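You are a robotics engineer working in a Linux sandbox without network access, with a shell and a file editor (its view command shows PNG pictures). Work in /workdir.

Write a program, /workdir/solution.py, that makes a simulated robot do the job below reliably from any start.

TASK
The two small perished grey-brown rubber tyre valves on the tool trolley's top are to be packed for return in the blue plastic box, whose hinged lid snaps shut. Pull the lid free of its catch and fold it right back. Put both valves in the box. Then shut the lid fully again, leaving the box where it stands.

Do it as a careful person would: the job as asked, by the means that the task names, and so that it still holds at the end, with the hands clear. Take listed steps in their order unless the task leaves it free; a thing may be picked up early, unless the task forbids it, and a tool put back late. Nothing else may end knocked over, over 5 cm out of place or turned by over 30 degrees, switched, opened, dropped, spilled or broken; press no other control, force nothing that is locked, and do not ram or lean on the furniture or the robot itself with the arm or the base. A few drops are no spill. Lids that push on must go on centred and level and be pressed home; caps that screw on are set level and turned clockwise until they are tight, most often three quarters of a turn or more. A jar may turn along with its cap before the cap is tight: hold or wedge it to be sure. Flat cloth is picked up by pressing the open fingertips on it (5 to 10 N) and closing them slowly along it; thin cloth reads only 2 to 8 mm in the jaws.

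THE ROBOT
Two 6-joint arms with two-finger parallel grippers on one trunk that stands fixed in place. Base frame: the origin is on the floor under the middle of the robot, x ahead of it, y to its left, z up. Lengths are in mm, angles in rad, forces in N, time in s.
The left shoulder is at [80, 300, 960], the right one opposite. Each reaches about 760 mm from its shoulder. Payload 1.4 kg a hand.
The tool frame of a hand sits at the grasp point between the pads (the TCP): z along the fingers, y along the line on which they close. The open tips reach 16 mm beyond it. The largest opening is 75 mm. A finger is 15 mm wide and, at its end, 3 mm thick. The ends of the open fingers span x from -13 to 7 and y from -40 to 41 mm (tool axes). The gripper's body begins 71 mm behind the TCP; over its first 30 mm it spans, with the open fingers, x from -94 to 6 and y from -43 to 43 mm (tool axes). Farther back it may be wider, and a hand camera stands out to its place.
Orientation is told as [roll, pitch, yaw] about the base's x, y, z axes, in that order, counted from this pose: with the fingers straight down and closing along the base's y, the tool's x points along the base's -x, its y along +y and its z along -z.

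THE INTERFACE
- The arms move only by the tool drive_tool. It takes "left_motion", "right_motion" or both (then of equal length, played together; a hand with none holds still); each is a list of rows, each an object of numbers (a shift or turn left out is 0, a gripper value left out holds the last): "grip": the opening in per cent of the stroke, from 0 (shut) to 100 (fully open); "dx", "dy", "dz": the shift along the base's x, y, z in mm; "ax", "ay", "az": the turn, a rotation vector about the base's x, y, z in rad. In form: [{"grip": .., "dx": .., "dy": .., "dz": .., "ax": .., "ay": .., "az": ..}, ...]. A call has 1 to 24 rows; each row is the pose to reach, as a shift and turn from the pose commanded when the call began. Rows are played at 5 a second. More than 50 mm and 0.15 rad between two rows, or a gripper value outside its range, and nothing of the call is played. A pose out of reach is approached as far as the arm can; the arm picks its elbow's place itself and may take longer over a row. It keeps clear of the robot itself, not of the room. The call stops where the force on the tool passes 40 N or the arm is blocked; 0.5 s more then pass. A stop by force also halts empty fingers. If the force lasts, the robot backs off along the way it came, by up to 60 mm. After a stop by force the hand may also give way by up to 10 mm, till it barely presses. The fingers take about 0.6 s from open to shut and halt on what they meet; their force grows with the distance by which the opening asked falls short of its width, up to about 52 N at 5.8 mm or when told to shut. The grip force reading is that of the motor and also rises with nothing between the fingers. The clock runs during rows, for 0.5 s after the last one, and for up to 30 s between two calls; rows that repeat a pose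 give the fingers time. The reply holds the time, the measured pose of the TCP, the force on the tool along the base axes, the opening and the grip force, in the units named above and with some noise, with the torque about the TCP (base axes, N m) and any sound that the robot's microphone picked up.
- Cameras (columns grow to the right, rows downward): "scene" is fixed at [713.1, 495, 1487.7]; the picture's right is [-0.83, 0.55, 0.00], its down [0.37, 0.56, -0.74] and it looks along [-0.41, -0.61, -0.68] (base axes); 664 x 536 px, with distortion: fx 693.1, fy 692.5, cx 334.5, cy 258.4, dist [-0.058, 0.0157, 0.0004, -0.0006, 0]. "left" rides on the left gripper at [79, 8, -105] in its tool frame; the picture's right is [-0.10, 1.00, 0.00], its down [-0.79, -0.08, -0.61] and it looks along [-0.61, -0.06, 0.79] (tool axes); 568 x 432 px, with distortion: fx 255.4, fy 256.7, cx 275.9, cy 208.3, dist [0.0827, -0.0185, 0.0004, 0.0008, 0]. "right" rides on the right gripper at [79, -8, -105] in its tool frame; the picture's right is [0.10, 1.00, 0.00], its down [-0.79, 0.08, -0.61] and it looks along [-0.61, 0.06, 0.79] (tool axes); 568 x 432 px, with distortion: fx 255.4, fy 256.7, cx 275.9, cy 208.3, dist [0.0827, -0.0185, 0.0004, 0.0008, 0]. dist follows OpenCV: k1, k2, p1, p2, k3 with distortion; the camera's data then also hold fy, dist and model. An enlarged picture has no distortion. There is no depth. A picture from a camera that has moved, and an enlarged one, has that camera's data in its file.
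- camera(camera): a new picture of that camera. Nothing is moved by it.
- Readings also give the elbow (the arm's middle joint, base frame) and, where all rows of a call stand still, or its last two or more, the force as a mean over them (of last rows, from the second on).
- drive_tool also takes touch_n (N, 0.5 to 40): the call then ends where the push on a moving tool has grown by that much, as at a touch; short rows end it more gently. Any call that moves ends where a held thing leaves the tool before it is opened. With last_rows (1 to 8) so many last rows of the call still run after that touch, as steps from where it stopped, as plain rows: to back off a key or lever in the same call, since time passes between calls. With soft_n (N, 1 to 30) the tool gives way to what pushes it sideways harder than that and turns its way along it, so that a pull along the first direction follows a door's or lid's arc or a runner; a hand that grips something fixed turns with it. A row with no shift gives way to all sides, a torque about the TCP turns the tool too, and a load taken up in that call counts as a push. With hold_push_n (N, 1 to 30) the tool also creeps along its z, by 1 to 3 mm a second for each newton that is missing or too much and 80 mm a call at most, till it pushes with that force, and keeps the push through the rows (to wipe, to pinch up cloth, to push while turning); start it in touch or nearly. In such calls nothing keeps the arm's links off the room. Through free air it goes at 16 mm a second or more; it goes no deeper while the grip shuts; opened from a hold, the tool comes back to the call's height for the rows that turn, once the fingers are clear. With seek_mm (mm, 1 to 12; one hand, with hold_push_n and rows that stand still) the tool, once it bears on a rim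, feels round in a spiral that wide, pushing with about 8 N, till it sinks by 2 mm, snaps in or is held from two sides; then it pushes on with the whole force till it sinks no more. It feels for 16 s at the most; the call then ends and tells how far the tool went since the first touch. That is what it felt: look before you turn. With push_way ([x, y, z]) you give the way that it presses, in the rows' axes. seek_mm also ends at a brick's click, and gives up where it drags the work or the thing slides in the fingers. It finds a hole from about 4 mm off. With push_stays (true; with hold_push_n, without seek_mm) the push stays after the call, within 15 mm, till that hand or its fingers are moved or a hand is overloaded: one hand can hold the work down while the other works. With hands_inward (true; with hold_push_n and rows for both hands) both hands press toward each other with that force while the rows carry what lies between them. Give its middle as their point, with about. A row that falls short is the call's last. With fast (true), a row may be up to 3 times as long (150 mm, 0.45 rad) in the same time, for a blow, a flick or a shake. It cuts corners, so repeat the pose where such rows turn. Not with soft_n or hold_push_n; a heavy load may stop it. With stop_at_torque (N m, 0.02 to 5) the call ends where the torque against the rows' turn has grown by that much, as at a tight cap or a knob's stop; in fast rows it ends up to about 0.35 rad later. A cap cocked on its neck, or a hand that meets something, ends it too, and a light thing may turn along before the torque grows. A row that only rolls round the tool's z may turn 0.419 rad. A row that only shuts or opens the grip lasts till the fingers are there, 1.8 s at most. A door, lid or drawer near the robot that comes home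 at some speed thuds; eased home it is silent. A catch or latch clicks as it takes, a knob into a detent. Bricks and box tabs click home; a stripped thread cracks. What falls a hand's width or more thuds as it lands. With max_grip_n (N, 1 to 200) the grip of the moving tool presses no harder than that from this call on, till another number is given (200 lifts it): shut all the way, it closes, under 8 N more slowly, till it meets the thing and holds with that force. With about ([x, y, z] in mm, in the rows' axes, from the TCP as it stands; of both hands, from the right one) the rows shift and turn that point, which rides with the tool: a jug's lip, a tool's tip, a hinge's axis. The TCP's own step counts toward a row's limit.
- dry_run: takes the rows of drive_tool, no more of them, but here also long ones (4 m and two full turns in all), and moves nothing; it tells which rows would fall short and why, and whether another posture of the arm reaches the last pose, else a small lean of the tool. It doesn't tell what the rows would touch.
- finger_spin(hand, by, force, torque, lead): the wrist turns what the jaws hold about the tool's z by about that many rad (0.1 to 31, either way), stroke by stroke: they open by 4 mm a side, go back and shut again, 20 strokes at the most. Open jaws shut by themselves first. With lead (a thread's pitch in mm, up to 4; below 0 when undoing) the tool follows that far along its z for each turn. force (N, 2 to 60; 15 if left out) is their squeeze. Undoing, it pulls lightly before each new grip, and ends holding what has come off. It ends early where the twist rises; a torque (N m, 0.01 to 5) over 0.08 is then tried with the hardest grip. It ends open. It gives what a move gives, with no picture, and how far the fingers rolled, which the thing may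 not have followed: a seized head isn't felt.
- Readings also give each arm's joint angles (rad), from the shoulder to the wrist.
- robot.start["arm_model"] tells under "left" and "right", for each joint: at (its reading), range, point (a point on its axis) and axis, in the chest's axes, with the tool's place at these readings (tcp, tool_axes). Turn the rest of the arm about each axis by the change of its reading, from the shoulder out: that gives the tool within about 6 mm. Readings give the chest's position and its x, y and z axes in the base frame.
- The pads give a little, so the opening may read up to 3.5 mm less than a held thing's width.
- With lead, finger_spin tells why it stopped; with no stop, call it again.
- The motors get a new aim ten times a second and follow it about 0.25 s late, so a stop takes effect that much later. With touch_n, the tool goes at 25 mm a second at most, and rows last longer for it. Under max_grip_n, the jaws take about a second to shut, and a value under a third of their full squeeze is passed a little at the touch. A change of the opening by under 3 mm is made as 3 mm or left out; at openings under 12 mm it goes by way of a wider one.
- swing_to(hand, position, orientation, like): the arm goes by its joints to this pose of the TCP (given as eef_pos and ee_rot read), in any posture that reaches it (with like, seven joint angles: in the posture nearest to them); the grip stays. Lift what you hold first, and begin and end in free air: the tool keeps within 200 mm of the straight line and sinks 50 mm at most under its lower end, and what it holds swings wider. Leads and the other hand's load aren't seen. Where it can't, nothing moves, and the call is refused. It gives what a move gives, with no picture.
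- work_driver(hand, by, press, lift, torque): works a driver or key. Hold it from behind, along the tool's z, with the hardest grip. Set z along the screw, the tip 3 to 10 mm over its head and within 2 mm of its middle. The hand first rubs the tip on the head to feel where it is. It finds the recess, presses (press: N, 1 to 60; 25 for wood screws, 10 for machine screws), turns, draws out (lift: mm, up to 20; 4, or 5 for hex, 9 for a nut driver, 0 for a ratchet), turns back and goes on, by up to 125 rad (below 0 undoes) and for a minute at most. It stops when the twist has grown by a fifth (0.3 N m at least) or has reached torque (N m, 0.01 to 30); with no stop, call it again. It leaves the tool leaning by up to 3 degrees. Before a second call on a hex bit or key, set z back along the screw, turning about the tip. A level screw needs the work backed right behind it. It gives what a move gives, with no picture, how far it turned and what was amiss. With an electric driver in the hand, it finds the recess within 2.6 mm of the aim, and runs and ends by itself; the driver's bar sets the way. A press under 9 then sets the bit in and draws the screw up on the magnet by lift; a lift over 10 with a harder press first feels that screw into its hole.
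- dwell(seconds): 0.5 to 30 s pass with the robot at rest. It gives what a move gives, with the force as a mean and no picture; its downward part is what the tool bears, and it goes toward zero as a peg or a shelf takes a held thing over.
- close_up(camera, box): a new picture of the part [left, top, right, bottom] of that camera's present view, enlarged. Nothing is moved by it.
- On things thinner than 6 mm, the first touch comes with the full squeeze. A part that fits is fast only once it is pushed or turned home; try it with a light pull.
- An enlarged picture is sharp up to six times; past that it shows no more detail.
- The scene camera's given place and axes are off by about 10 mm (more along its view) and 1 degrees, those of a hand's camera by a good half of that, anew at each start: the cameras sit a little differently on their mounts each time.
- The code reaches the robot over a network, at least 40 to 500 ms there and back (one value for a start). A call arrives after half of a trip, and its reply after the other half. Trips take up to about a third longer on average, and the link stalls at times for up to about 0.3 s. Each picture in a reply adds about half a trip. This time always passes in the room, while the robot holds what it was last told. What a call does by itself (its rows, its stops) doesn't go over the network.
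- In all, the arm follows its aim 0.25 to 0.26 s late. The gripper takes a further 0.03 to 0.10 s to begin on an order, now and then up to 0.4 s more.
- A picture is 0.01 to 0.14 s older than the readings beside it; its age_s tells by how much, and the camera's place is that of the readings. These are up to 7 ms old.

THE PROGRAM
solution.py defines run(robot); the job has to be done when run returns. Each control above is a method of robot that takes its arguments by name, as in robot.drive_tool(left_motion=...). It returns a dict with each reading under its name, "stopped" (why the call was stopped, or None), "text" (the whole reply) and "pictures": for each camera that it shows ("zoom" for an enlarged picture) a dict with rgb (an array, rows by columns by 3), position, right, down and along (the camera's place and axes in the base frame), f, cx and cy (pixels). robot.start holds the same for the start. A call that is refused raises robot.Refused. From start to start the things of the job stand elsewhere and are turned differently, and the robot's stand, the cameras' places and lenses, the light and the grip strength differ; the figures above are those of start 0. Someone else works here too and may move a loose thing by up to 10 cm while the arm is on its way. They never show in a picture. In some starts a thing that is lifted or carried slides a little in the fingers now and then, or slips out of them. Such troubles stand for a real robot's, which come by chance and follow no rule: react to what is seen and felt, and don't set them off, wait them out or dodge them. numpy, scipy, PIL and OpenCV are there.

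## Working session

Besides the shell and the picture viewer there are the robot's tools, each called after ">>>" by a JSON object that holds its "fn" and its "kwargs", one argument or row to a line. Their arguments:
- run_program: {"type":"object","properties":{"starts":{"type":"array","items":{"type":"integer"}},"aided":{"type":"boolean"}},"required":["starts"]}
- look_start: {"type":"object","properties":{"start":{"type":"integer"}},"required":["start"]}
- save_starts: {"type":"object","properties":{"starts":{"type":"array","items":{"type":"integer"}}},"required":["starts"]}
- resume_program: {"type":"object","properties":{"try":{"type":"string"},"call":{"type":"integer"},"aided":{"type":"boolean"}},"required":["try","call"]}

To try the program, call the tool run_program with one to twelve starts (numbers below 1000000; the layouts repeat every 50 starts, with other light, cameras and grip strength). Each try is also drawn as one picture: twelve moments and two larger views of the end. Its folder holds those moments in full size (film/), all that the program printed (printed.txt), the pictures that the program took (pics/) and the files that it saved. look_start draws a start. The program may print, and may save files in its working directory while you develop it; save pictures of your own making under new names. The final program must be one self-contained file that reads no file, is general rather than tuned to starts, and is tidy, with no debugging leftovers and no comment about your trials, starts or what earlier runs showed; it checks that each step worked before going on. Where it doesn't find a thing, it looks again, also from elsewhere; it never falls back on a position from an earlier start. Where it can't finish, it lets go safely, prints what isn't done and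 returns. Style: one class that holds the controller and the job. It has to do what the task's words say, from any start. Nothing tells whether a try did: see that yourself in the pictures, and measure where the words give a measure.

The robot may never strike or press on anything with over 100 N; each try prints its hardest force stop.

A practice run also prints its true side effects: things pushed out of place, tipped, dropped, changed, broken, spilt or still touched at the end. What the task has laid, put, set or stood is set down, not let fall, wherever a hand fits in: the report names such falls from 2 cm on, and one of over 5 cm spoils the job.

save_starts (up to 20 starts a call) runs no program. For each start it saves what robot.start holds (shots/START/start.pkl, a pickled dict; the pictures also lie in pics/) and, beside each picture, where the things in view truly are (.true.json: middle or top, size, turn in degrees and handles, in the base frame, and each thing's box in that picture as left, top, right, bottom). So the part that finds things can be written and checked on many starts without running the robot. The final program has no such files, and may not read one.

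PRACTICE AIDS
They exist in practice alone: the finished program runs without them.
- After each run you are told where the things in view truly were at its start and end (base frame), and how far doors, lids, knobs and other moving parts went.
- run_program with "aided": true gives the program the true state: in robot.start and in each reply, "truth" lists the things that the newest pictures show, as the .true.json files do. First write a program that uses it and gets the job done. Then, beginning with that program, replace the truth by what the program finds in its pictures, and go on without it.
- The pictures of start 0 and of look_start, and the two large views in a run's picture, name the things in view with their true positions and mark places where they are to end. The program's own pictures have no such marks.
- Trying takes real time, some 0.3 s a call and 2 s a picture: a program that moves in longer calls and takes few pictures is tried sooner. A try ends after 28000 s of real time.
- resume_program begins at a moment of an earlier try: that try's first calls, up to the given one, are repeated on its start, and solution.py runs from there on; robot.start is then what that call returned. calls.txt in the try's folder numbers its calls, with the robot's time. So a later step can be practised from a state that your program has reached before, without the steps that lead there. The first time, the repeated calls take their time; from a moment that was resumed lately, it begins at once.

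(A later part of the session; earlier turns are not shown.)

```bash
cd /workdir && cat src/10_arms.py src/20_sight.py dev.py tmp/off.py
```

```text
    # ------------------------------------------------------------------ arms

    def read_arm(self, hand):
        model, used = self.now['arm_model'][hand], [0, 1, 3, 4, 5, 6]
        chest = pose(np.array(self.now['chest axes']).T, self.now['chest position'])
        axes = np.array(model['axis'])[used] @ chest[:3, :3].T
        tool_turn = Rotation.from_matrix(chest[:3, :3] @ np.array(model['tool_axes']).T).as_matrix()
        return dict(at=np.array(model['at'])[used], range=np.array(model['range'])[used].T,
                    points=apply(chest, np.array(model['point'])[used]),
                    axes=axes / norm(axes, axis=1)[:, None],
                    tool=pose(tool_turn, apply(chest, model['tcp'])))

    def chain(self, hand, joints, state=None):
        """The tool's pose, and a point on and the direction of each joint's axis: as the motors
        read them or, given a state, as they truly are."""
        arm, T, points, axes = self.arm[hand], np.eye(4), [], []
        if state is not None:
            offsets = np.radians(state[ARM[hand]][:6])
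            levers = np.cross(arm['axes'], arm['tool'][:3, 3] - arm['points'])
            T, joints = shift(*state[ARM[hand]][6:9] - offsets @ levers), joints + offsets
        for point, axis, angle in zip(arm['points'], arm['axes'], joints - arm['at']):
            points.append(apply(T, point))
            axes.append(T[:3, :3] @ axis)
            R = rot(axis * angle)
            T = T @ pose(R, point - R @ point)
        return T @ arm['tool'], np.array(points), np.array(axes)

    def solve(self, hand, target, state, seed=None, margin=0.01):
        """Joint angles for a pose of the tool, and by how much they miss it."""
        low, high = self.arm[hand]['range']
        joints = self.arm[hand]['at'] if seed is None else seed
        for _ in range(40):
            T, points, axes = self.chain(hand, joints, state)
            miss = twist(T, target) * [1, 1, 1, 200, 200, 200]
            J = np.vstack([np.cross(axes, T[:3, 3] - points).T, 200 * axes.T])
            step = np.linalg.solve(J.T @ J + 60 * np.eye(6), J.T @ miss)
            before, joints = joints, np.clip(joints + step / max(1, abs(step).max() / 0.4), low + margin, high - margin)
            if abs(joints - before).max() < 2e-4:
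                break
        return joints, norm(miss)

    def reaches(self, hand, target, margin=0.06):
        return self.solve(hand, target, self.state, margin=margin)[1] < 1

    def reading(self, hand):
        R = Rotation.from_euler('xyz', self.now[hand + '_ee_rot']).as_matrix()
        return pose(R @ np.diag([-1.0, 1.0, -1.0]), self.now[hand + '_eef_pos'])

    def joints(self, hand, T=None):
        seed = np.array(self.now[hand + '_joint angles'])[[0, 1, 3, 4, 5, 6]]
        return self.solve(hand, self.reading(hand) if T is None else T, None, seed, margin=-0.2)[0]

    def tool(self, hand):
        return self.chain(hand, self.joints(hand), self.state)[0]

    def gap(self, hand):
        return self.now[hand + '_finger_gap']

    def drive(self, paths, gaps=None, **options):
        """Plays lists of commanded poses; tells whether they were played to their end."""
        count = max(map(len, paths.values()))
        for first in range(0, count, 24):
            motions = {}
            for hand, path in paths.items():
                part = (path + path[-1:] * count)[first:min(first + 24, count)]
                grip = {'grip': float(gaps[hand]) / 0.75} if hand in (gaps or {}) else {}
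                motions[hand + '_motion'] = [
                    dict(zip(('dx', 'dy', 'dz', 'ax', 'ay', 'az'), twist(self.aim[hand], T).tolist()), **grip)
                    for T in part]
                self.aim[hand] = part[-1]
            reply = self.robot.drive_tool(**motions, **options)
            self.now.update(reply)
            if reply['stopped'] or 'out of reach' in reply['text']:
                for hand in paths:
                    self.aim[hand], self.load[hand] = self.reading(hand), np.zeros(6)
                return False
        return True

    def follow(self, plans, gaps=None, rest=0, learn=True, **options):
        """Plays lists of (joint angles, joint torques), aiming beyond them by friction and load."""
        paths, ways = {}, {}
        for hand, plan in plans.items():
            joints, last = self.joints(hand), self.aim[hand]
            T, points, axes = self.chain(hand, joints)
            levers = np.maximum(norm(np.cross(axes, T[:3, 3] - points), axis=1), 60)
            lead = np.clip(self.joints(hand, last) - joints - self.load[hand] / STIFFNESS, *self.lag[hand])
            way, path = np.full(6, -1), []
            for goal, torques in plan:
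                turning = abs(goal - joints) * levers > 0.35
                way = np.where(turning, goal > joints, way)
                lead = np.where(turning, np.where(goal > joints, self.lag[hand][1], self.lag[hand][0]), lead)
                joints = np.where(turning, goal, joints)
                aim = np.clip(joints + lead + torques / STIFFNESS, *(self.arm[hand]['range'] + [[0.004], [-0.004]]))
                step = twist(last, self.chain(hand, aim)[0])
                rows = int(max(norm(step[:3]) / 48, norm(step[3:]) / 0.145)) + 1
                path += [moved(last, step * (row + 1) / rows) for row in range(rows)]
                last = path[-1]
            paths[hand], ways[hand], self.load[hand] = path + [last] * rest, way, torques
        done = self.drive(paths, gaps, **options)
        for hand in plans if done and learn else ():
            miss = plans[hand][-1][0] - self.joints(hand)
            for joint in np.flatnonzero(ways[hand] >= 0):
                side = ways[hand][joint]
                limits = sorted([0, (2 * side - 1) * 2.5 * FRICTION[joint]])
                self.lag[hand][side, joint] = np.clip(self.lag[hand][side, joint] + 0.8 * miss[joint], *limits)
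        return done

    def plan(self, hand, stages):
        """Joint angles and torques for stages of (tool pose, force that the fingertips exert)."""
        joints, rows = self.joints(hand), []
        for T, force in stages:
            joints, _ = self.solve(hand, T, self.state, joints)
            T, points, axes = self.chain(hand, joints, self.state)
            rows.append((joints, np.cross(axes, apply(T, (2, 0, 16)) - points) @ force / 1000))
        return rows

    @staticmethod
    def line(start, end, stride=35.0, force=np.zeros(3)):
        step = twist(start, end)
        rows = int(max(norm(step[:3]) / stride, norm(step[3:]) / 0.11)) + 1
        return [(moved(start, step * (row + 1) / rows), force) for row in range(rows)]

    def move(self, hand, *targets, stride=35.0, gap=None, within=None, **options):
        """Straight moves through free air; with within, the last pose is met that closely."""
        stages = [(self.tool(hand), None)]
        for T in targets:
            stages += self.line(stages[-1][0], T, stride)
        done = self.follow({hand: self.plan(hand, stages[1:])}, None if gap is None else {hand: gap}, **options)
        for _ in range(3 if within else 0):
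            if not done or norm(self.tool(hand)[:3, 3] - targets[-1][:3, 3]) < within:
                break
            done = self.follow({hand: self.plan(hand, stages[-1:])}, rest=1)
        return done

    def swing(self, targets, gaps=None):
        """Moves by the joints, for hands that are high above the trolley."""
        plans = {}
        for hand, T in targets.items():
            start, (end, _) = self.joints(hand), self.solve(hand, T, self.state, margin=0.04)
            samples = [self.chain(hand, start + (end - start) * t)[0] for t in np.linspace(0, 1, 9)]
            steps = np.array([twist(A, B) for A, B in zip(samples, samples[1:])])
            rows = int(8 * max(norm(steps[:, :3], axis=1).max() / 44, norm(steps[:, 3:], axis=1).max() / 0.135)) + 1
            plans[hand] = [(start + (end - start) * (row + 1) / rows, np.zeros(6)) for row in range(rows)]
        return self.follow(plans, gaps, rest=1)

    def press(self, stages, gaps=None, rest=1):
        """Plays stages of (tool pose, force) in contact, with one hand or both."""
        return self.follow({hand: self.plan(hand, rows) for hand, rows in stages.items()}, gaps, rest, learn=False)

    # ------------------------------------------------------------------ pictures

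    def picture(self, hand):
        return self.view_from(hand, self.robot.camera(camera=hand)['pictures'][hand])

    def view_from(self, hand, shot):
        axes = Rotation.from_matrix(np.c_[shot['right'], shot['down'], shot['along']]).as_matrix()
        lens = np.array([[shot['f'], 0, shot['cx']], [0, shot.get('fy', shot['f']), shot['cy']], [0, 0, 1]])
        view = dict(hand=hand, rgb=shot['rgb'], K=lens, dist=np.array(shot.get('dist', np.zeros(5)), float),
                    joints=self.joints(hand), mount=inv(self.reading(hand)) @ pose(axes, shot['position']))
        half = self.gap(hand) / 2
        finger = np.vstack([block((-4, 7), (half, half + 3), (16,)), block((-80, 7), (half, half + 30), (-58,))])
        pieces = (finger, finger * [1, -1, 1], block((-94, 9), (-60, 60), (-90, -56)))
        own = self.cover(view, [apply(self.tool(hand), piece) for piece in pieces])
        view['hidden'] = ndimage.distance_transform_edt(~own) < 0.05 * shot['f']
        return view

    def eye(self, view, state=None):
        state = self.state if state is None else state
        hand = view['hand']
        return self.chain(hand, view['joints'], state)[0] @ view['mount'] @ nudge(state[ARM[hand]][9:])

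    def project(self, view, points):
        local = apply(inv(self.eye(view)), np.reshape(points, (-1, 3)))
        plane = local[:, :2] / np.maximum(local[:, 2:], 5)
        k1, k2, _, _, k3 = view['dist']
        square = np.minimum((plane ** 2).sum(1, keepdims=True), 2.0)
        plane = plane * (1 + k1 * square + k2 * square ** 2 + k3 * square ** 3)
        return plane * np.diag(view['K'])[:2] + view['K'][:2, 2]

    @staticmethod
    def unproject(view, pixels):
        return cv2.undistortPoints(np.asarray(pixels, float).reshape(-1, 1, 2), view['K'], view['dist'])[:, 0]

    def on_plane(self, view, pixels, height):
        """Where the rays of pixels meet a level plane at a height over the mat."""
        plane, eye = self.unproject(view, pixels), self.eye(view)
        rays = np.c_[plane, np.ones(len(plane))] @ eye[:3, :3].T
        return eye[:3, 3] + rays * (MAT + height - eye[2, 3]) / np.minimum(rays[:, 2:], -0.02)

    def cover(self, view, parts):
        """The pixels that convex parts cover."""
        mask = np.zeros(view['rgb'].shape[:2], np.uint8)
        for part in parts:
            cv2.fillConvexPoly(mask, cv2.convexHull(self.project(view, part).clip(-9e3, 9e3).astype(np.int32)), 1)
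        return mask > 0

    def sample(self, view, points, image):
        """An image's values at the pixels of points, NaN where these are not in view."""
        u, v = self.project(view, points).T
        seen = ndimage.map_coordinates(view['hidden'], [v, u], order=0, cval=True) == 0
        values = ndimage.map_coordinates(image.astype(np.float32), [v, u], order=1)
        return np.where(seen, values, np.nan).reshape(np.shape(points)[:-1])

    @staticmethod
    def blue(view, expected=True):
        """The pixels that have the colour found where the box is expected, and how blue each pixel is."""
        red, green, blue = cv2.GaussianBlur(view['rgb'].astype(np.float32), (0, 0), 0.7).transpose(2, 0, 1)
        depth = (blue - red) / (blue + 1)
        bluish = (blue - red > 18) & (green > 0.3 * blue) & (green < 0.9 * blue)
        sure = bluish & (depth > 0.42) & expected
        if sure.sum() < 50:
            return sure, blue - red
        mask = bluish & (depth > max(0.77 * np.median(depth[sure]), 0.36))
        glint = (blue > min(1.12 * np.percentile(blue[sure], 70), 250)) & (blue - red > 25)
        return ndimage.binary_opening(mask | glint, np.ones((3, 3))), blue - 0.7 * red

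    def box_edge(self, view, expected):
        """The blue patches that lie mostly on the expected pixels, and the points of their outline."""
        mask, strength = self.blue(view, expected)
        labels, _ = ndimage.label(mask & (ndimage.distance_transform_edt(~expected) < 45))
        sizes = np.bincount(labels.ravel())
        mask &= ((np.bincount(labels.ravel(), expected.ravel()) > 0.3 * sizes) & (sizes > 30))[labels] & (labels > 0)
        mask = ndimage.binary_fill_holes(cv2.morphologyEx(mask.astype(np.uint8), cv2.MORPH_CLOSE, np.ones((5, 5))))
        clear = ndimage.binary_erosion(~view['hidden'], iterations=3)
        points, across = [np.zeros((0, 2))], np.arange(-3, 3.01, 0.25)
        for contour in cv2.findContours(mask.astype(np.uint8), cv2.RETR_EXTERNAL, cv2.CHAIN_APPROX_NONE)[0]:
            pixels = contour[:, 0]
            smooth = ndimage.gaussian_filter1d(pixels.astype(float), 1.5, axis=0, mode='wrap')
            normals = (np.roll(smooth, -1, 0) - np.roll(smooth, 1, 0))[:, ::-1] * [1, -1]
            normals /= norm(normals, axis=1)[:, None] + 1e-9
            probes = smooth[:, None] + normals[:, None] * across[:, None]
            profile = ndimage.map_coordinates(strength, [probes[..., 1], probes[..., 0]], order=1, mode='nearest')
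            weights = abs(np.gradient(profile, axis=1)) ** 3 + 1e-9
            exact = smooth + normals * (weights @ across / weights.sum(1))[:, None]
            points.append(exact[clear[pixels[:, 1], pixels[:, 0]]][::2])
        return mask, np.vstack(points)

    @staticmethod
    def match(edge, parts, box_to_camera):
        """For each outline point, the nearest place on the model's outline and the normal there."""
        best = np.full(len(edge), np.inf)
        places, normals = np.zeros((len(edge), 3)), np.zeros((len(edge), 2))
        for part in parts:
            local = apply(box_to_camera, part)
            depth = np.maximum(local[:, 2], 5)
            plane = local[:, :2] / depth[:, None]
            a = cv2.convexHull(plane.astype(np.float32), returnPoints=False).ravel()
            b = np.roll(a, -1)
            sides = plane[b] - plane[a]
            outward = sides[:, ::-1] * [1, -1] / (norm(sides, axis=1)[:, None] + 1e-12)
            beyond = edge @ outward.T - (plane[a] * outward).sum(1)
            k, distance = beyond.argmax(1), beyond.max(1)
            t = (((edge - plane[a[k]]) * sides[k]).sum(1) / ((sides[k] ** 2).sum(1) + 1e-12)).clip(0, 1)
            t = t * depth[a[k]] / (t * depth[a[k]] + (1 - t) * depth[b[k]])
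            nearer = distance < best
            best[nearer], normals[nearer] = distance[nearer], outward[k[nearer]]
            places[nearer] = (part[a[k]] + t[:, None] * (part[b[k]] - part[a[k]]))[nearer]
        return places, normals

    def fit(self, view, edge, model, spread, lid=0.0):
        """Finds the parameters with which model(parameters), the box's pose in the camera's frame,
        explains the outline points. spread is their covariance beforehand; returns them, their
        covariance after this view and each point's miss in pixels."""
        edge, parts, focal = self.unproject(view, edge), box_parts(lid), view['K'][0, 0]
        x, prior = np.zeros(len(spread)), inv(spread)
        for scale in np.r_[np.geomspace(20, 0.6, 18), [0.6] * 8]:
            places, normals = self.match(edge, parts, model(x))

            def misses(parameters):
                local = apply(model(parameters), places)
                return ((edge - local[:, :2] / np.maximum(local[:, 2:], 5)) * normals).sum(1) * focal

            miss = misses(x)
            J = np.array([misses(x + step) - miss for step in 1e-4 * np.eye(len(x))]).T / 1e-4
            weights = 1 / (1 + (miss / scale) ** 2) / (3 * scale) ** 2
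            information = J.T @ (J * weights[:, None]) + prior
            x = x - np.linalg.solve(information, J.T @ (weights * miss) + prior @ x)
        return x, inv(information), miss

    def explain(self, view, spot_doubt=(0, 0, 0), lid=0.0, learn=True):
        """Fits the box to a view from about where it is believed to be. Returns how well it fits,
        from 0 to 1; a good fit corrects the box's spot and the arms' errors."""
        def relative(state):
            return inv(self.eye(view, state)) @ flat(state[BOX])

        spread = self.spread.copy()
        spread[BOX, BOX] += np.diag(np.square(spot_doubt))
        mask, edge = self.box_edge(view, self.box_pixels(view, flat(self.state[BOX]), lid))
        if len(edge) < 40:
            return 0.0
        before = relative(self.state)
        slopes = np.array([nudge_of(relative(self.state + step) @ inv(before))
                           for step in 0.01 * np.eye(len(self.state))]).T / 0.01
        doubt = slopes @ spread @ slopes.T + np.diag(VIEW_DOUBT ** 2)
        step, doubt_left, miss = self.fit(view, edge, lambda x: nudge(x) @ before, doubt, lid)
        seen = nudge(step) @ before
        drawn, shown = self.box_pixels(view, self.eye(view) @ seen, lid), ~view['hidden']
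        overlap = (drawn & mask & shown).sum() / max(((drawn | mask) & shown).sum(), 1)
        quality = overlap * (0.7 + 0.3 * (abs(miss) < 1.2).mean()) * (step @ inv(doubt) @ step < 60)
        if learn and quality > GOOD_FIT:
            gain = spread @ slopes.T @ inv(doubt)
            state = self.state + gain @ step
            explained = (slopes @ gain @ step)
            self.state = state + gain @ (nudge_of(nudge(explained) @ before @ inv(relative(state))))
            self.spread = spread - gain @ (doubt - doubt_left) @ gain.T
        view['box'], view['edge'], view['miss'], view['chi'] = self.eye(view) @ seen, edge, miss, step @ inv(doubt) @ step
        return quality

    def box_pixels(self, view, box, lid=0.0):
        return self.cover(view, [apply(box, part) for part in box_parts(lid)])

    def tab_lead(self, view):
        """How much more the wall taken for the front looks like it than like the rear: the front has
        its tab and catch in the middle, the rear has hinges toward both ends."""
        ys, zs = np.arange(-74, 75, 2.0), np.arange(24, 58, 1.0)
        brightness = np.log(cv2.GaussianBlur(view['rgb'].astype(np.float32), (0, 0), 0.6)[..., 1:].sum(2) + 20)
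        eye, lead = apply(inv(view['box']), self.eye(view)[:3, 3]), 0.0
        for side in (1, -1):
            if side * eye[0] > 72 + 0.1 * eye[2]:
                wall = apply(view['box'], block((side * 72,), ys, zs)).reshape(len(ys), len(zs), 3)
                busy = abs(np.diff(self.sample(view, wall, brightness), axis=1)).sum(1)
                middle, ends = busy[abs(ys) < 24], busy[abs(ys) > 42]
                if np.isfinite(middle).sum() > 8 and np.isfinite(ends).sum() > 8:
                    lead += side * np.log(np.nanmedian(middle) / np.nanmedian(ends))
        return lead

"""development wrapper: logs calls, saves pictures and truth"""
import pickle, numpy as np, cv2, traceback
from job import *
np.set_printoptions(precision=1,suppress=True,linewidth=200)
class Spy:
    def __init__(s,robot): s._r=robot; s.start=robot.start; s.Refused=robot.Refused; s.n=0; s.truth=robot.start.get('truth'); s.last=dict(robot.start); s.tag=''; s.log=[]
    def __getattr__(s,name):
        def call(**kw):
            r=getattr(s._r,name)(**kw); s.n+=1
            if name!='dry_run': s.last.update(r)
            if r.get('truth'): s.truth=r['truth']
            if name in('camera','close_up'):
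                P=r['pictures']; P=P.get('zoom') or P[kw['camera']]
                nm='p%03d_%s%s'%(s.n,kw['camera'][0],s.tag)
                Q=dict(P); Q['rgb']=cv2.imencode('.png',P['rgb'][...,::-1])[1].tobytes()
                pickle.dump((Q,{k:v for k,v in s.last.items() if k not in('pictures','text')},kw),open(nm+'.pkl','wb'))
            else:
                extra=[l[:150] for l in r['text'].split('\n') if l and not l.startswith(('left_','right_','left joints','right joints','chest','clock','stops so far'))]
                if extra or r['stopped']: print('   !! call',s.n,r['stopped'],extra)
            return r
        return call
def load(f):
    P,now,kw=pickle.load(open(f,'rb')); P['rgb']=cv2.imdecode(np.frombuffer(P['rgb'],np.uint8),1)[...,::-1].copy(); return P,now,kw
def things(truth,name): return [t for t in truth or [] if t['name']==name and 'centre' in t]
def true_spot(truth):
    b=things(truth,'lunch box')
    return np.array([*b[0]['centre'][:2],wrap(b[0]['yaw']-90)]) if b else None
def state(truth):
    b=things(truth,'lunch box'); l=things(truth,'lunch box lid')
    return 'BOX %s tilt %s LID %s'%(true_spot(truth),[t['tilt'] for t in b],[t['now'] for t in l])
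import sys; sys.path.insert(0,'/workdir')
from dev import *
class Fake:
    Refused=RuntimeError
    def __init__(s,n=0): s.start=pickle.load(open(f'/workdir/shots/{n}/start.pkl','rb'))
import glob,json,os,time
def start_of(d):
    """robot.start stand-in for a run folder"""
    n=int(d.split('start')[-1])%50; return Fake(n)
def scene_of(f):
    d=os.path.dirname(f); s=ValvePacker(start_of(d)); P,now,kw=load(f); s.now.update(now)
    return s,s.view_from(kw['camera'],P),now
def draw(s,view,B,edge=None,lid=0,k=1):
    im=cv2.resize(view['rgb'][...,::-1],None,fx=k,fy=k,interpolation=cv2.INTER_CUBIC)
    for p in box_parts(lid):
        u=s.project(view,apply(B,p)); h=cv2.convexHull(np.clip((u+.5)*k*16-8,-1e5,1e5).astype(np.int32)); cv2.polylines(im,[h],True,(0,255,255),1,cv2.LINE_AA,4)
    for u in edge if edge is not None else []: cv2.circle(im,tuple(np.round((u+.5)*k-.5).astype(int).tolist()),0,(0,0,255),-1)
    return im
def sheet(ims,cols,path='/workdir/tmp/m.png',scale=1):
    h=max(i.shape[0] for i in ims); w=max(i.shape[1] for i in ims); rows=-(-len(ims)//cols); M=np.zeros((rows*h,cols*w,3),np.uint8)
    for k,i in enumerate(ims): M[k//cols*h:k//cols*h+i.shape[0],k%cols*w:k%cols*w+i.shape[1]]=i if i.ndim==3 else i[...,None]
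    cv2.imwrite(path,cv2.resize(M,None,fx=scale,fy=scale,interpolation=cv2.INTER_AREA))
def label(im,t): im=np.ascontiguousarray(im); cv2.putText(im,str(t),(4,20),0,0.6,(0,255,0),2); return im
def views_of(d,s=None):
    s=s or ValvePacker(start_of(d)); V=[]
    for f in sorted(glob.glob(d+'/p*.pkl')):
        P,now,kw=load(f)
        if kw['camera']=='scene' or 'box' in kw: continue
        s.now.update(now); v=s.view_from(kw['camera'],P); v['truth']=now.get('truth'); v['file']=f; V.append(v)
    return s,V
```

View /workdir/start0/pics/000_scene.png

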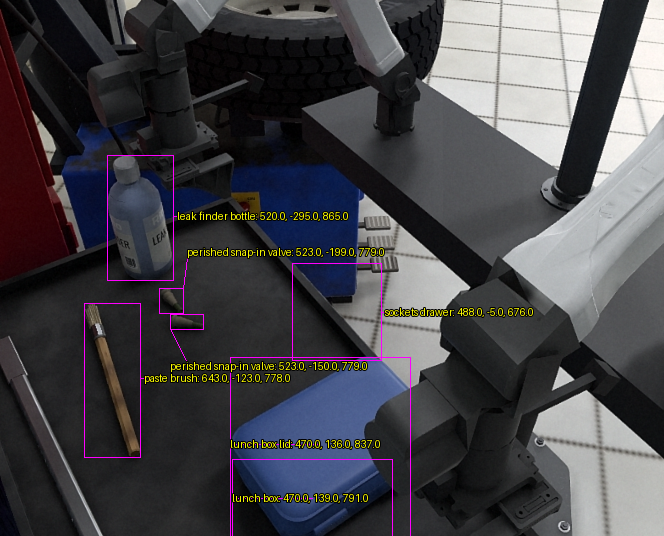

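```bash
cd /workdir && cat solution.py && cat lib.py | head -220 && ls shots && ls runs/035_start25 && cat shots/0/pics/000_scene.true.json | head -c 3500
```

```text
import sys; sys.path.insert(0,'/workdir')
from dev import *
def view_pose(s,hand,target,distance,roll,tilt0=0,turned=0):
    rad=np.array(target)[:2]-s.arm[hand]['points'][0,:2]; ray=np.array([-np.sin(rad_(18)),0,np.cos(rad_(18))])
    for tilt in range(tilt0,80,4):
        T=pointing(target,heading(rad)+turned,tilt,roll,np.array([79,0,-105])+distance*ray)
        if T[2,3]>MAT+135 and s.reaches(hand,T,.08): return T
rad_=np.radians
def run(robot):
    r=Spy(robot); s=ValvePacker(r); spot=true_spot(r.truth); c=(*spot[:2],MAT+40)
    s.follow({h:s.plan(h,s.line(s.tool(h),pointing((320,y,1000),0,8))) for h,y in((LEFT,300),(RIGHT,-300))},{LEFT:0,RIGHT:0})
    for d,roll,t0,tu in[(380,0,0,0),(290,0,0,0),(330,50,0,0),(330,95,0,0),(330,45,28,25),(330,0,32,0),(330,-45,28,-25),(330,-95,0,0),(330,-50,0,0),(380,0,0,0)]:
        T=view_pose(s,LEFT,c,d,roll,t0,tu)
        if T is not None: s.swing({LEFT:T}); r.camera(camera='left')
    s.swing({LEFT:pointing((300,380,1000),15,8)}); s.swing({RIGHT:pointing((300,-100,1000),40,8)})
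    for d,roll,t0,tu in[(380,0,0,0),(330,-50,0,0),(330,-95,0,0),(330,-90,44,25),(330,0,40,0),(330,60,0,0)]:
        T=view_pose(s,RIGHT,c,d,roll,t0,tu)
        if T is not None: s.swing({RIGHT:T}); r.camera(camera='right')
"""experiment library"""
import numpy as np, cv2, pickle
from scipy import ndimage as ndi
from scipy.optimize import least_squares
from scipy.spatial.transform import Rotation as Rot
import vis
from vis import *
vis.SH.update(a=69.4,r=27.1,d0=9.8,d1=6.3,z1=3.6,dl=2.7,zl=67.1,dl2=4.3,zl2=68.2,dm=9.4,zm=72.1,dt=25.1,zt=73.8,tx=71.8,ty=34.5,hx=-70.3,hr=4,hy0=38.4,hy1=77.8,px=71.9,pz0=22.3,py=23.9)
np.set_printoptions(precision=2,suppress=True,linewidth=200)
rad=np.radians
def H(R=np.eye(3),p=(0,0,0)):
    T=np.eye(4); T[:3,:3]=R; T[:3,3]=p; return T
def tr(x=0,y=0,z=0): return H(p=(x,y,z))
def rx(a): return H(rv([rad(a),0,0]))
def ry(a): return H(rv([0,rad(a),0]))
def rz(a): return H(rv([0,0,rad(a)]))
inv=np.linalg.inv
def app(T,X): return np.asarray(X,float)@T[:3,:3].T+T[:3,3]
def logR(R): return Rot.from_matrix(R).as_rotvec()
def twist(A,B): return np.r_[B[:3,3]-A[:3,3],logR(B[:3,:3]@A[:3,:3].T)]
DOWN=H(R0)
TIP=np.array([7.,0,16.])
BAND=np.array([3,12,10,4,5,3])*1e-3
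class Lab:
    def __init__(s,robot):
        s.r=robot; s.last=dict(robot.start); s.truth=robot.start.get('truth'); s.n=0; s.log=[]
        m=robot.start.get('arm_model') or pickle.load(open('/workdir/shots/25/start.pkl','rb'))['arm_model']
        s.arm={h:Arm(m[h]) for h in('left','right')}
        s.dirn={h:np.zeros(6) for h in s.arm}; s.off={h:np.zeros(3) for h in s.arm}
        s.aim={h:s.tool(h) for h in s.arm}; s.v=True; s.box={}; s.cams={}
    def tool(s,h): return H(rpy2R(s.last[h+'_ee_rot']),s.last[h+'_eef_pos'])
    def q(s,h): return np.array(s.last[h+'_joint angles'])[[0,1,3,4,5,6]]
    def gap(s,h): return s.last[h+'_finger_gap']
    def fk(s,h,q): p,R=s.arm[h].fk(q); return H(R,p)
    def ik(s,h,T,q0=None): return s.arm[h].ik(T[:3,3],T[:3,:3],s.q(h) if q0 is None else q0)
    def jac(s,h):
        p,R,P,A=s.arm[h].fk(s.q(h),True); return np.vstack([np.cross(A,p-P).T,A.T])
    def take(s,rep):
        s.last.update(rep); s.n+=1
        if rep.get('truth'): s.truth=rep['truth']
        return rep
    def show(s,h,tag=''):
        L=s.last; e=twist(s.aim[h],s.tool(h))
        print(f"[{s.n}] {tag} t={L['clock']} {h[0]} pos {L[h+'_eef_pos']} err {np.round(e[:3],1)} rot {np.round(np.degrees(e[3:]),1)} F {L[h+'_wrist_force']} T {L[h+'_torque']} gap {L[h+'_finger_gap']} gf {L[h+'_gripper_force']} stop {L.get('stopped')}")
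    def drive(s,tw,gap=None,tag=None,**kw):
        """tw: {hand: list of twists from the present aim}"""
        n=max(len(t) for t in tw.values()); done={h:np.zeros(6) for h in tw}
        for a in range(0,n,24):
            args={}; q0={h:s.q(h) for h in tw}
            for h,t in tw.items():
                t=(list(t)+[t[-1]]*n)[:n][a:a+24]; rows=[]
                for e in t:
                    d=np.r_[e[:3]-done[h][:3],logR(rv(e[3:])@rv(done[h][3:]).T)]
                    row=dict(zip(('dx','dy','dz','ax','ay','az'),map(float,d)))
                    g=gap.get(h) if isinstance(gap,dict) else gap
                    if g is not None: row['grip']=float(np.clip(g/0.75,0,100))
                    rows.append(row)
                args[h+'_motion']=rows; done[h]=t[-1]
                s.aim[h]=H(rv(d[3:])@s.aim[h][:3,:3],s.aim[h][:3,3]+d[:3])
            rep=s.take(s.r.drive_tool(**args,**kw))
            extra=[l for l in rep['text'].split('\n') if not l.startswith(('left_','right_','left joints','right joints','chest','clock'))]
            extra=[e[:170] for e in extra if not e.startswith('stops so far')]
            if extra: print('    !!',extra)
            for h in tw:
                dq=s.q(h)-q0[h]; s.dirn[h]=np.where(abs(dq)>0.0015,np.sign(dq),s.dirn[h])
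                if tag is not None: s.show(h,tag)
                s.log.append((h,s.q(h),s.aim[h],s.tool(h),s.last[h+'_wrist_force'],s.last[h+'_torque'])); pickle.dump(s.log,open('log.pkl','wb'))
            if rep['stopped'] or 'out of reach' in rep['text']:
                for h in tw: s.aim[h]=s.tool(h)
                break
        return rep
    def shift(s,h,d=(0,0,0),w=(0,0,0),gap=None,step=40,rstep=0.13,hold=0,tag=None,**kw):
        e=np.r_[d,w].astype(float); n=max(1,int(np.ceil(max(np.linalg.norm(e[:3])/step,np.linalg.norm(e[3:])/rstep))))
        return s.drive({h:[e*min(k,n)/n for k in range(1,n+1+hold)]},gap,tag,**kw)
    def line(s,h,T,**kw):
        e=twist(s.tool(h),T); return s.shift(h,e[:3],e[3:],**kw)
    def joint(s,h,T,gap=None,tag=None):
        q0=s.q(h); q1,err=s.ik(h,T)
        if err>1: print('ik err',err,q1)
        T0=s.fk(h,q0); Ts=[s.fk(h,q0+(q1-q0)*k/60) for k in range(61)]; path=[]; last=T0
        for k in range(1,61):
            e=twist(last,Ts[min(k+1,60)])
            if k==60 or np.linalg.norm(e[:3])>42 or np.linalg.norm(e[3:])>0.135: path.append(twist(T0,Ts[k])); last=Ts[k]
        return s.drive({h:path},gap,tag)
    def settle(s,h,T,tol=1.0,tries=6):
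        for k in range(tries):
            e=twist(s.tool(h),T)
            if np.linalg.norm(e[:3])<tol and np.linalg.norm(e[3:])<0.02: break
            J=s.jac(h); dq=np.linalg.solve(J,e); big=abs(dq)*np.maximum(np.linalg.norm(J[:3],axis=0),60)>0.4*tol
            dq=np.where(big,dq+np.sign(dq)*BAND*np.where(np.sign(dq)==s.dirn[h],0.1,0.8),0)
            t=J@dq
            r=s.shift(h,t[:3],t[3:],step=12)
            if 'out of reach' in r['text'] or r['stopped']: break
        e=twist(s.tool(h),T)
        if s.v: print('   settle',k,e[:3],np.degrees(e[3:]))
    def pic(s,cam,name=None,box=None):
        rep=s.r.camera(camera=cam) if box is None else s.r.close_up(camera=cam,box=[int(b) for b in box])
        s.take(rep); P=rep['pictures']; P=dict(P.get('zoom') or P[cam])
        if name:
            cv2.imwrite(name+'.png',P['rgb'][...,::-1])
            pickle.dump((P,{k:v for k,v in s.last.items() if k!='pictures'}),open(name+'.pkl','wb'))
        P['position']=np.array(P['position'],float)
        if cam in s.off: P['position']=P['position']+s.tool(cam)[:3,:3]@s.off[cam]
        return P
    def thing(s,name): return [t for t in s.truth if t['name']==name and 'centre' in t]
    def status(s,pic=None):
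        if pic: s.pic(*pic)
        b=s.thing('lunch box'); l=s.thing('lunch box lid')
        print('      BOX',[(t['centre'],t['yaw'],t['tilt']) for t in b],'LID',[(t['now'],t['handles']) for t in l])
    def true_box(s):
        t=s.thing('lunch box')[0]; l=s.thing('lunch box lid')[0]; f=np.array(t['centre'])-l['pivot']
        return tr(*t['centre'][:2],770)@rz(np.degrees(np.arctan2(f[1],f[0])))
    def watch(s,cam,X,name,w=60):
        P=s.cams.get(cam)
        if P is None: P=s.cams[cam]=s.pic(cam)
        u=project(P,X)[0]; s.status((cam,name,[u[0]-w,u[1]-w*.76,u[0]+w,u[1]+w*.76]))
    def calib(s,h,name=None):
        s.off[h]=np.zeros(3); P=s.pic(h,name,[170,120,390,290]); s.off[h]=tip_offset(P,s.tool(h),s.gap(h)); print('calib',h,s.off[h].tolist())
    def see(s,h,B,name=None,flat=False):
        P=s.pic(h,name); T=s.tool(h)
        hide=hand_mask(P,T[:3,3],T[:3,:3],s.gap(h),7)
        c,R,pts,r=fit_box(P,B[:3,3],B[:3,:3],hide,*([(15,15,.02,.01,.01,3)] if flat else [])); B=H(R,c)
        if name: cv2.imwrite(name+'_o.png',overlay(P,c,R,pts,2))
        g=s.gap(h)/2; rel=inv(B)@T
        if s.v: print('   see',name,'res %.2f n %d'%(np.median(abs(r)),len(r)),'box',c,np.degrees(Rot.from_matrix(R).as_euler('xyz')),'tips',app(rel,TIP+[0,g,0]),app(rel,TIP-[0,g,0]),'z',rel[:3,2])
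        s.box[h]=B
        return B
def tip_offset(P,T,gap):
    f=cv2.GaussianBlur(P['rgb'].astype(np.float32),(0,0),1.0); bl=f[...,2]-f[...,0]; U=[];X=[]
    dark=(bl<(np.percentile(bl,3)+np.percentile(bl,85))/2).astype(np.uint8)
    thin=dark&~cv2.morphologyEx(dark,cv2.MORPH_OPEN,cv2.getStructuringElement(cv2.MORPH_ELLIPSE,(31,31)))
    thin=cv2.morphologyEx(thin,cv2.MORPH_OPEN,np.ones((4,4),np.uint8))
    n,l,st,cen=cv2.connectedComponentsWithStats(thin)
    for sg in(1,-1):
        x=app(T,TIP+[0,sg*(gap/2+1.5),0]); u=project(P,x)[0]
        d=np.linalg.norm(cen-u-[0,20],axis=1)+1e3*(st[:,4]<150); d[0]=1e4; k=np.argmin(d)
        yy,xx=np.nonzero(l==k); top=yy<=yy.min()+2
        U.append([xx[top].mean(),yy.min()-0.5]); X.append(x)
    U=np.array(U);X=np.array(X)
    res=lambda o:(project(P,X-T[:3,:3]@o)-U).ravel()
    r=least_squares(res,np.zeros(3)); print('tip res',r.fun,U.ravel())
    return r.x
def grip_pose(mid,th,roll,yaw=0):
    """tool pose in the box frame: point between the tips' corners at mid, lean th toward the wall, roll about the front axis"""
    return tr(*mid)@rz(yaw)@rx(roll)@ry(th)@DOWN@tr(*-TIP)
KP=np.array([80,80,80,10,10,10.])
def loaded(s,h,q,f,at,m=(0,0,0)):
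    """pose to command so that the hand at joints q exerts force f at point at, and moment m (N m)"""
    p,R,P,A=s.arm[h].fk(q,True); tau=np.cross(A,np.array(at)-P)@np.array(f)/1000+A@np.array(m)
    return s.fk(h,q+tau/KP),q+tau/KP
def strut(a,z,th,roll,d=0,sy=-1):
    """tool pose, tip on the base wall at angle a round the front corner"""
    n=np.array([np.cos(rad(a)),sy*np.sin(rad(a)),0]); p=np.array([42.3,sy*77.9,z])+n*(25.5+d)
    return tr(*p)@rz(sy*a)@ry(th)@rz(roll)@DOWN@tr(-2,0,-16)
def brace(y,z,th,roll,d=0,yaw=0):
    return tr(67+d,y,z)@rz(yaw)@ry(th)@rz(roll)@DOWN@tr(-2,0,-16)
def wallpose(p,az,th,roll,tip=TIP):
    return tr(*p)@rz(az)@ry(th)@rz(roll)@DOWN@tr(*-np.array(tip,float))
def press(s,h,T,forces):
    """joint-space feed-forward: pose to command so that the hand at T exerts forces [(point,force),..]"""
    q,err=s.ik(h,T); p,R,P,A=s.arm[h].fk(q,True)
    tau=sum(np.cross(A,np.array(at)-P)@np.array(f)/1000 for at,f in forces)
    qc=q+tau/KP
    if err>1 or (qc<s.arm[h].rng[:,0]).any() or (qc>s.arm[h].rng[:,1]).any(): print('   press: limit',h,err,qc)
    return s.fk(h,qc)
def steps(A,B,n):
    e=twist(A,B); return [e*k/n for k in range(1,n+1)]
class Load:
    """keeps a virtual command per hand and moves it by pose + force feed-forward"""
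    def __init__(s,lab,hands): s.s=lab; s.L={h:lab.tool(h) for h in hands}; s.want={}
    def go(s,stages,gap=None,tag='',hold=1,**kw):
        tw={}
        for h in stages[0]:
            Ts=[press(s.s,h,*st[h]) for st in stages]; tw[h]=[twist(s.L[h],T) for T in Ts]; tw[h]+=[tw[h][-1]]*hold; s.L[h]=Ts[-1]; s.want[h]=stages[-1][h][0]
        r=s.s.drive(tw,gap,**kw)
        for h in tw:
            e=twist(s.want[h],s.s.tool(h)); L=s.s.last
            print('  ',tag,h[0],'off',e[:3],np.degrees(e[3:]),'F',L[h+'_wrist_force'],'gap',L[h+'_finger_gap'],L[h+'_gripper_force'])
        return r
LAG=np.array([3,13,10,5,6,4])*1e-3
def blend(A,B,t):
    e=twist(A,B); return H(rv(e[3:]*t)@A[:3,:3],A[:3,3]+e[:3]*t)
class Lab2(Lab):
    def __init__(s,robot,state=None):
        super().__init__(robot); s.lag={h:np.array([-LAG,LAG]) for h in s.arm}; s.tau={h:np.zeros(6) for h in s.arm}
        if state: s.__dict__.update(pickle.load(open(state,'rb')))
    def save(s,name,**kw):
        s.__dict__.update(kw); pickle.dump({k:s.__dict__[k] for k in('lag','tau','aim','off','box',*kw)},open(name,'wb'))
    def qm(s,h,T=None):
        q=s.q(h); T=s.tool(h) if T is None else T
        for k in range(3):
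            p,R,P,A=s.arm[h].fk(q,True); q=q+np.linalg.solve(np.vstack([np.cross(A,p-P).T,A.T]),twist(H(R,p),T))
        return q
    def torque(s,h,q,forces):
        p,R,P,A=s.arm[h].fk(q,True)
        return sum((np.cross(A,np.array(at)-P)@np.array(f)/1000 for at,f in forces),np.zeros(6))
    def follow(s,plan,gap=None,hold=0,free=True,tag=None,**kw):
        """plan: {hand: [(joints, torques)]}"""
        tw={}; side={}; q0={}
        for h,rows in plan.items():
            q=q0[h]=s.qm(h); off=np.clip(s.qm(h,s.aim[h])-q-s.tau[h]/KP,*s.lag[h]); out=[]; sd=np.full(6,-1); last=s.aim[h]
            reach=np.maximum(np.linalg.norm(s.jac(h)[:3],axis=0),60)
            for qd,tau in rows:
                go=abs(qd-q)*reach>0.35; sd=np.where(go,qd>q,sd); off=np.where(go,np.where(qd>q,s.lag[h][1],s.lag[h][0]),off); q=np.where(go,qd,q)
                T=s.fk(h,q+off+tau/KP); e=twist(last,T); n=int(np.ceil(max(np.linalg.norm(e[:3])/48,np.linalg.norm(e[3:])/.145,1e-6)))
                out+=[twist(s.aim[h],blend(last,T,k/n)) for k in range(1,n+1)]; last=T
            tw[h]=out+[out[-1]]*hold; side[h]=sd; s.tau[h]=tau
        r=s.drive(tw,gap,**kw)
        for h,rows in plan.items():
            if r['stopped'] or 'out of reach' in r['text']: s.tau[h]=np.zeros(6); continue
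            e=rows[-1][0]-s.qm(h)
            if free:
                for j in range(6):
                    k=side[h][j]
                    if k>=0: s.lag[h][k,j]=np.clip(s.lag[h][k,j]+0.8*e[j],*sorted((2*k-1)*LAG[j]*np.array([0,2.5])))
            if tag is not None:
                e=twist(s.fk(h,rows[-1][0]),s.tool(h)); L=s.last
                print('  [%d]'%s.n,tag,h[0],'off',e[:3].round(1),np.degrees(e[3:]).round(1),'F',L[h+'_wrist_force'],'gap',L[h+'_finger_gap'],L[h+'_gripper_force'])
        return r
    def rows(s,h,stages):
0
1
10
11
12
13
14
15
16
17
18
19
2
20
21
22
23
24
25
26
27
28
29
3
4
5
6
7
8
9
a0.pkl
a0.png
a1.pkl
a1.png
a1_o.png
a2.pkl
a2.png
a3.pkl
a3.png
a4.pkl
a4.png
b45.pkl
b45.png
b55.pkl
b55.png
b65.pkl
b65.png
c105.pkl
c105.png
c25.pkl
c25.png
c40.pkl
c40.png
c55.pkl
c55.png
c70.pkl
c70.png
c85.pkl
c85.png
c95.pkl
c95.png
calls.txt
d.pkl
d.png
film
film.png
log.pkl
pics
printed.txt
solution.py
{"time_s": 0.0, "things": [{"name": "lunch box lid", "centre": [470.0, 136.0, 837.0], "handles": [[473.0, 67.0, 820.0]], "moves": "turns", "axis": [-1.0, -0.04, 0.0], "pivot": [467.0, 210.0, 814.0], "now": -0.0, "shut_open": [0.0, 105.0], "box": [230, 357, 410, 536]}, {"name": "perished snap-in valve", "centre": [523.0, -150.0, 779.0], "size": [18.0, 44.0, 18.0], "yaw": -133.0, "tilt": 0, "foot_top_z": [770.0, 788.0], "box": [170, 314, 203, 329]}, {"name": "perished snap-in valve", "centre": [523.0, -199.0, 779.0], "size": [18.0, 44.0, 18.0], "yaw": -172.0, "tilt": 0, "foot_top_z": [770.0, 788.0], "box": [159, 288, 183, 313]}, {"name": "leak finder bottle", "centre": [520.0, -295.0, 865.0], "size": [72.0, 72.0, 190.0], "yaw": -110.0, "tilt": 0, "foot_top_z": [770.0, 960.0], "box": [107, 155, 173, 280]}, {"name": "lunch box", "centre": [470.0, 139.0, 791.0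], "size": [210.0, 138.0, 43.0], "yaw": 2.0, "tilt": 0, "foot_top_z": [770.0, 813.0], "box": [232, 459, 392, 541]}, {"name": "paste brush", "centre": [643.0, -123.0, 778.0], "size": [255.0, 17.0, 18.0], "yaw": -98.0, "tilt": 18, "foot_top_z": [765.0, 790.0], "box": [84, 303, 140, 457]}, {"name": "sockets drawer", "centre": [488.0, -5.0, 676.0], "handles": [[304.0, -5.0, 697.0]], "moves": "slides", "axis": [-1.0, 0.0, 0.0], "now": 0.0, "shut_open": [0.0, 349.0], "box": [292, 263, 381, 360]}, {"name": "spanners drawer", "centre": [488.0, -5.0, 601.0], "handles": [[304.0, -5.0, 622.0]], "moves": "slides", "axis": [-1.0, 0.0, 0.0], "now": 0.0, "shut_open": [0.0, 349.0]}]}
```

```bash
cd /workdir && sed -n 220,300p lib.py; for r in 031 032 033 034 035; do echo "=== $r"; cat runs/${r}_start25/solution.py; done
```

```text
    def rows(s,h,stages):
        q=s.q(h); out=[]
        for T,forces in stages:
            q,err=s.ik(h,T,q)
            if err>1: print('   ik error',h,err,q)
            out.append((q,s.torque(h,q,forces)))
        return out
    def act(s,stages,**kw): return s.follow({h:s.rows(h,st) for h,st in stages.items()},free=False,**kw)
    def go(s,h,T,step=35,tol=None,tries=4,**kw):
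        A=s.tool(h); e=twist(A,T); n=int(np.ceil(max(np.linalg.norm(e[:3])/step,np.linalg.norm(e[3:])/.11,1e-6)))
        r=s.follow({h:s.rows(h,[(blend(A,T,k/n),[]) for k in range(1,n+1)])},**kw)
        for k in range(tries if tol else 0):
            if r['stopped'] or np.linalg.norm(twist(s.tool(h),T)[:3])<tol: break
            r=s.follow({h:s.rows(h,[(T,[])])},hold=1,tag=kw.get('tag'))
        return r
=== 031
import sys; sys.path.insert(0,'/workdir')
from lib import *
def run(robot):
    s=Lab2(robot); h='left'; g='right'; B,C,s.off=pickle.load(open('/workdir/tmp/state25.pkl','rb'))
    log=pickle.load(open('/workdir/runs/028_start25/log.pkl','rb'))
    for l in log: s.aim[l[0]]=l[2]
    P0=tr(0,0,-2)@s.tool(h); pp=app(P0,TIP); n=C[:3,0]; up=np.array([0,0,1.])
    peg=lambda P,Hh:(P0,[(pp,Hh*n-P*up)])
    s.act({h:[peg(P,0) for P in(0,5,10,15,20,25)]},tag='peg')
    tip=lambda:app(inv(C)@s.tool(g),[2,-s.gap(g)/2,16])
    def work(x,z,th,Hh,V,gp=0):
        T=C@wallpose([x,0,z],0,th,90,(2,-gp/2,16)); return T,[(app(T,[2,-gp/2,16]),-Hh*n+V*up)]
    s.go(g,work(78,25,70,0,0)[0],gap=0,tol=1.2,tag='near')
    s.act({g:[work(x,25,70,0,0) for x in(74,70,66,62,58)]},tag='in'); print(tip())
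    for Hh in(3,6,8): s.act({g:[work(tip()[0],25,70,Hh,0)]},hold=1,tag='H'); print(tip())
    s.pic(g,'r4'); s.status()
    for k in range(1,5):
        s.act({g:[work(tip()[0]-1,25+30*k/4,70+16*k/4,8,1.5)]},hold=1,tag='lift'); print(tip())
    s.act({g:[work(tip()[0],55,86,8,1.5)]},hold=1,tag='lift'); print(tip())
    s.pic(g,'r5'); s.status()
    s.save('/workdir/tmp/s25b.pkl',C=C,P0=P0)
=== 032
import sys; sys.path.insert(0,'/workdir')
from lib import *
def run(robot):
    s=Lab2(robot,'/workdir/tmp/s31.pkl'); h='left'; g='right'; C=s.C; P0=s.tool(h)
    pp=app(P0,TIP); n=C[:3,0]; up=np.array([0,0,1.])
    peg=lambda P,Hh:(P0,[(pp,Hh*n-P*up)])
    tip=lambda:app(inv(C)@s.tool(g),[2,-s.gap(g)/2,16])
    def work(x,z,th,Hh,V,gp=0):
        T=C@wallpose([x,0,z],0,th,90,(2,-gp/2,16)); return T,[(app(T,[2,-gp/2,16]),-Hh*n+V*up)]
    gp=0
    for Hh,gn in((8,8),(12,12),(12,16),(16,20),(20,24),(25,28)):
        for k in range(2): r=s.act({g:[work(tip()[0],60,87,Hh,1.,gp)],h:[peg(25,.4*Hh)]},hold=1,tag='H' if k else None)
        gp=gn; r=s.act({g:[work(tip()[0],60,87,Hh,1.,gp)]},gap=gp,hold=3,tag='open'); print(Hh,gp,tip(),[l for l in r['text'].split('\n') if 'sound' in l or 'click' in l])
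        s.pic(g,'o%d'%gp); s.status()
        if s.thing('lunch box lid')[0]['now']>1: break
    s.save('/workdir/tmp/s25c.pkl',C=C,P0=P0)
=== 033
import sys; sys.path.insert(0,'/workdir')
from lib import *
def run(robot):
    s=Lab2(robot); h='left'; g='right'; B,C,s.off=pickle.load(open('/workdir/tmp/state25.pkl','rb'))
    for l in pickle.load(open('/workdir/runs/028_start25/log.pkl','rb')): s.aim[l[0]]=l[2]
    s.go(g,tr(-15,-40,20)@s.tool(g))
    s.go(h,B@wallpose([-85,0,40],180,6,0),gap=60)
    s.go(h,B@wallpose([-80,58,36],180,5,0),tol=1.5); s.pic(h,'k0')
    s.go(h,B@wallpose([-65,58,36],180,5,0),step=5,tag='in'); s.pic(h,'k1'); s.status()
    s.shift(h,gap=0,hold=3,tag='grip'); s.pic(h,'k2'); s.status()
=== 034
import sys; sys.path.insert(0,'/workdir')
from lib import *
def run(robot):
    s=Lab2(robot,'/workdir/tmp/s32.pkl'); h='left'; g='right'; C=s.C; P0=s.tool(h)
    pp=app(P0,TIP); n=C[:3,0]; up=np.array([0,0,1.])
    peg=lambda P,Hh:(P0,[(pp,Hh*n-P*up)])
    tip=lambda:app(inv(C)@s.tool(g),[2,-s.gap(g)/2,16])
    def work(x,z,th,Hh,V,gp=0):
        T=C@wallpose([x,0,z],0,th,90,(2,-gp/2,16)); return T,[(app(T,[2,-gp/2,16]),-Hh*n+V*up)]
    snd=lambda r:print([l for l in r['text'].split('\n') if not l.startswith(('left','right','chest','clock'))])
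    r=s.act({g:[work(tip()[0],60,87,12,1.,26)]},gap=26,hold=3,tag='open'); snd(r); s.pic(g,'o1'); s.status()
    r=s.act({g:[work(tip()[0],60,87,8,1.,gp) for gp in(20,14,8,0)],h:[peg(25,3)]},gap=0,hold=3,tag='shut'); snd(r); s.pic(g,'o2'); s.status()
    for k in range(1,4): s.act({g:[work(tip()[0],60-33*k/3,87-20*k/3,6,1)]},hold=1,tag='down')
    s.act({g:[work(tip()[0],27,67,0,0)],h:[peg(0,0)]},hold=1,tag='off'); s.go(g,work(80,27,67,0,0)[0],tol=2); s.pic(g,'o3'); s.status()
    s.go(h,tr(*(-15*n+120*up))@s.tool(h)); s.go(h,tr(-80,120,30)@s.tool(h)); s.watch('scene',app(C,[0,0,60]),'o4',110)
    s.save('/workdir/tmp/s34.pkl',C=C)
=== 035
import sys; sys.path.insert(0,'/workdir')
from lib import *
def run(robot):
    s=Lab2(robot,'/workdir/tmp/s34.pkl'); h='left'; g='right'; C=s.C@tr(-23,0,0)@rz(2)
    s.status(('right','a0')); print('tip',app(inv(C)@s.tool(g),[2,0,16]))
    W=lambda x,z,th:C@wallpose([x,0,z],0,th,90,(2,0,16))
    s.go(g,W(150,70,62),tol=2)
    B=s.see(g,C,'a1'); print(inv(C)@B, s.true_box())
    s.go(g,W(80,35,66),tol=1.5); s.pic(g,'a2'); s.status()
    s.go(g,W(68,35,66),tol=1.5); s.pic(g,'a3'); s.status()
    for z in(45,55,65):
        s.go(g,W(68,z,66),tol=1.5); s.pic(g,'b%d'%z); s.status()
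    s.go(g,W(45,62,66),tol=1.5); s.pic(g,'a4'); s.status()
    for a in(25,40,55,70,85,95,105):
        s.go(g,W(-71+115*np.cos(rad(a)),44+115*np.sin(rad(a)),70),tol=3); s.status(('scene','c%d'%a))
    s.go(g,W(0,200,60),tol=3); s.status((g,'d'))
    s.save('/workdir/tmp/s35.pkl',C=C)
```

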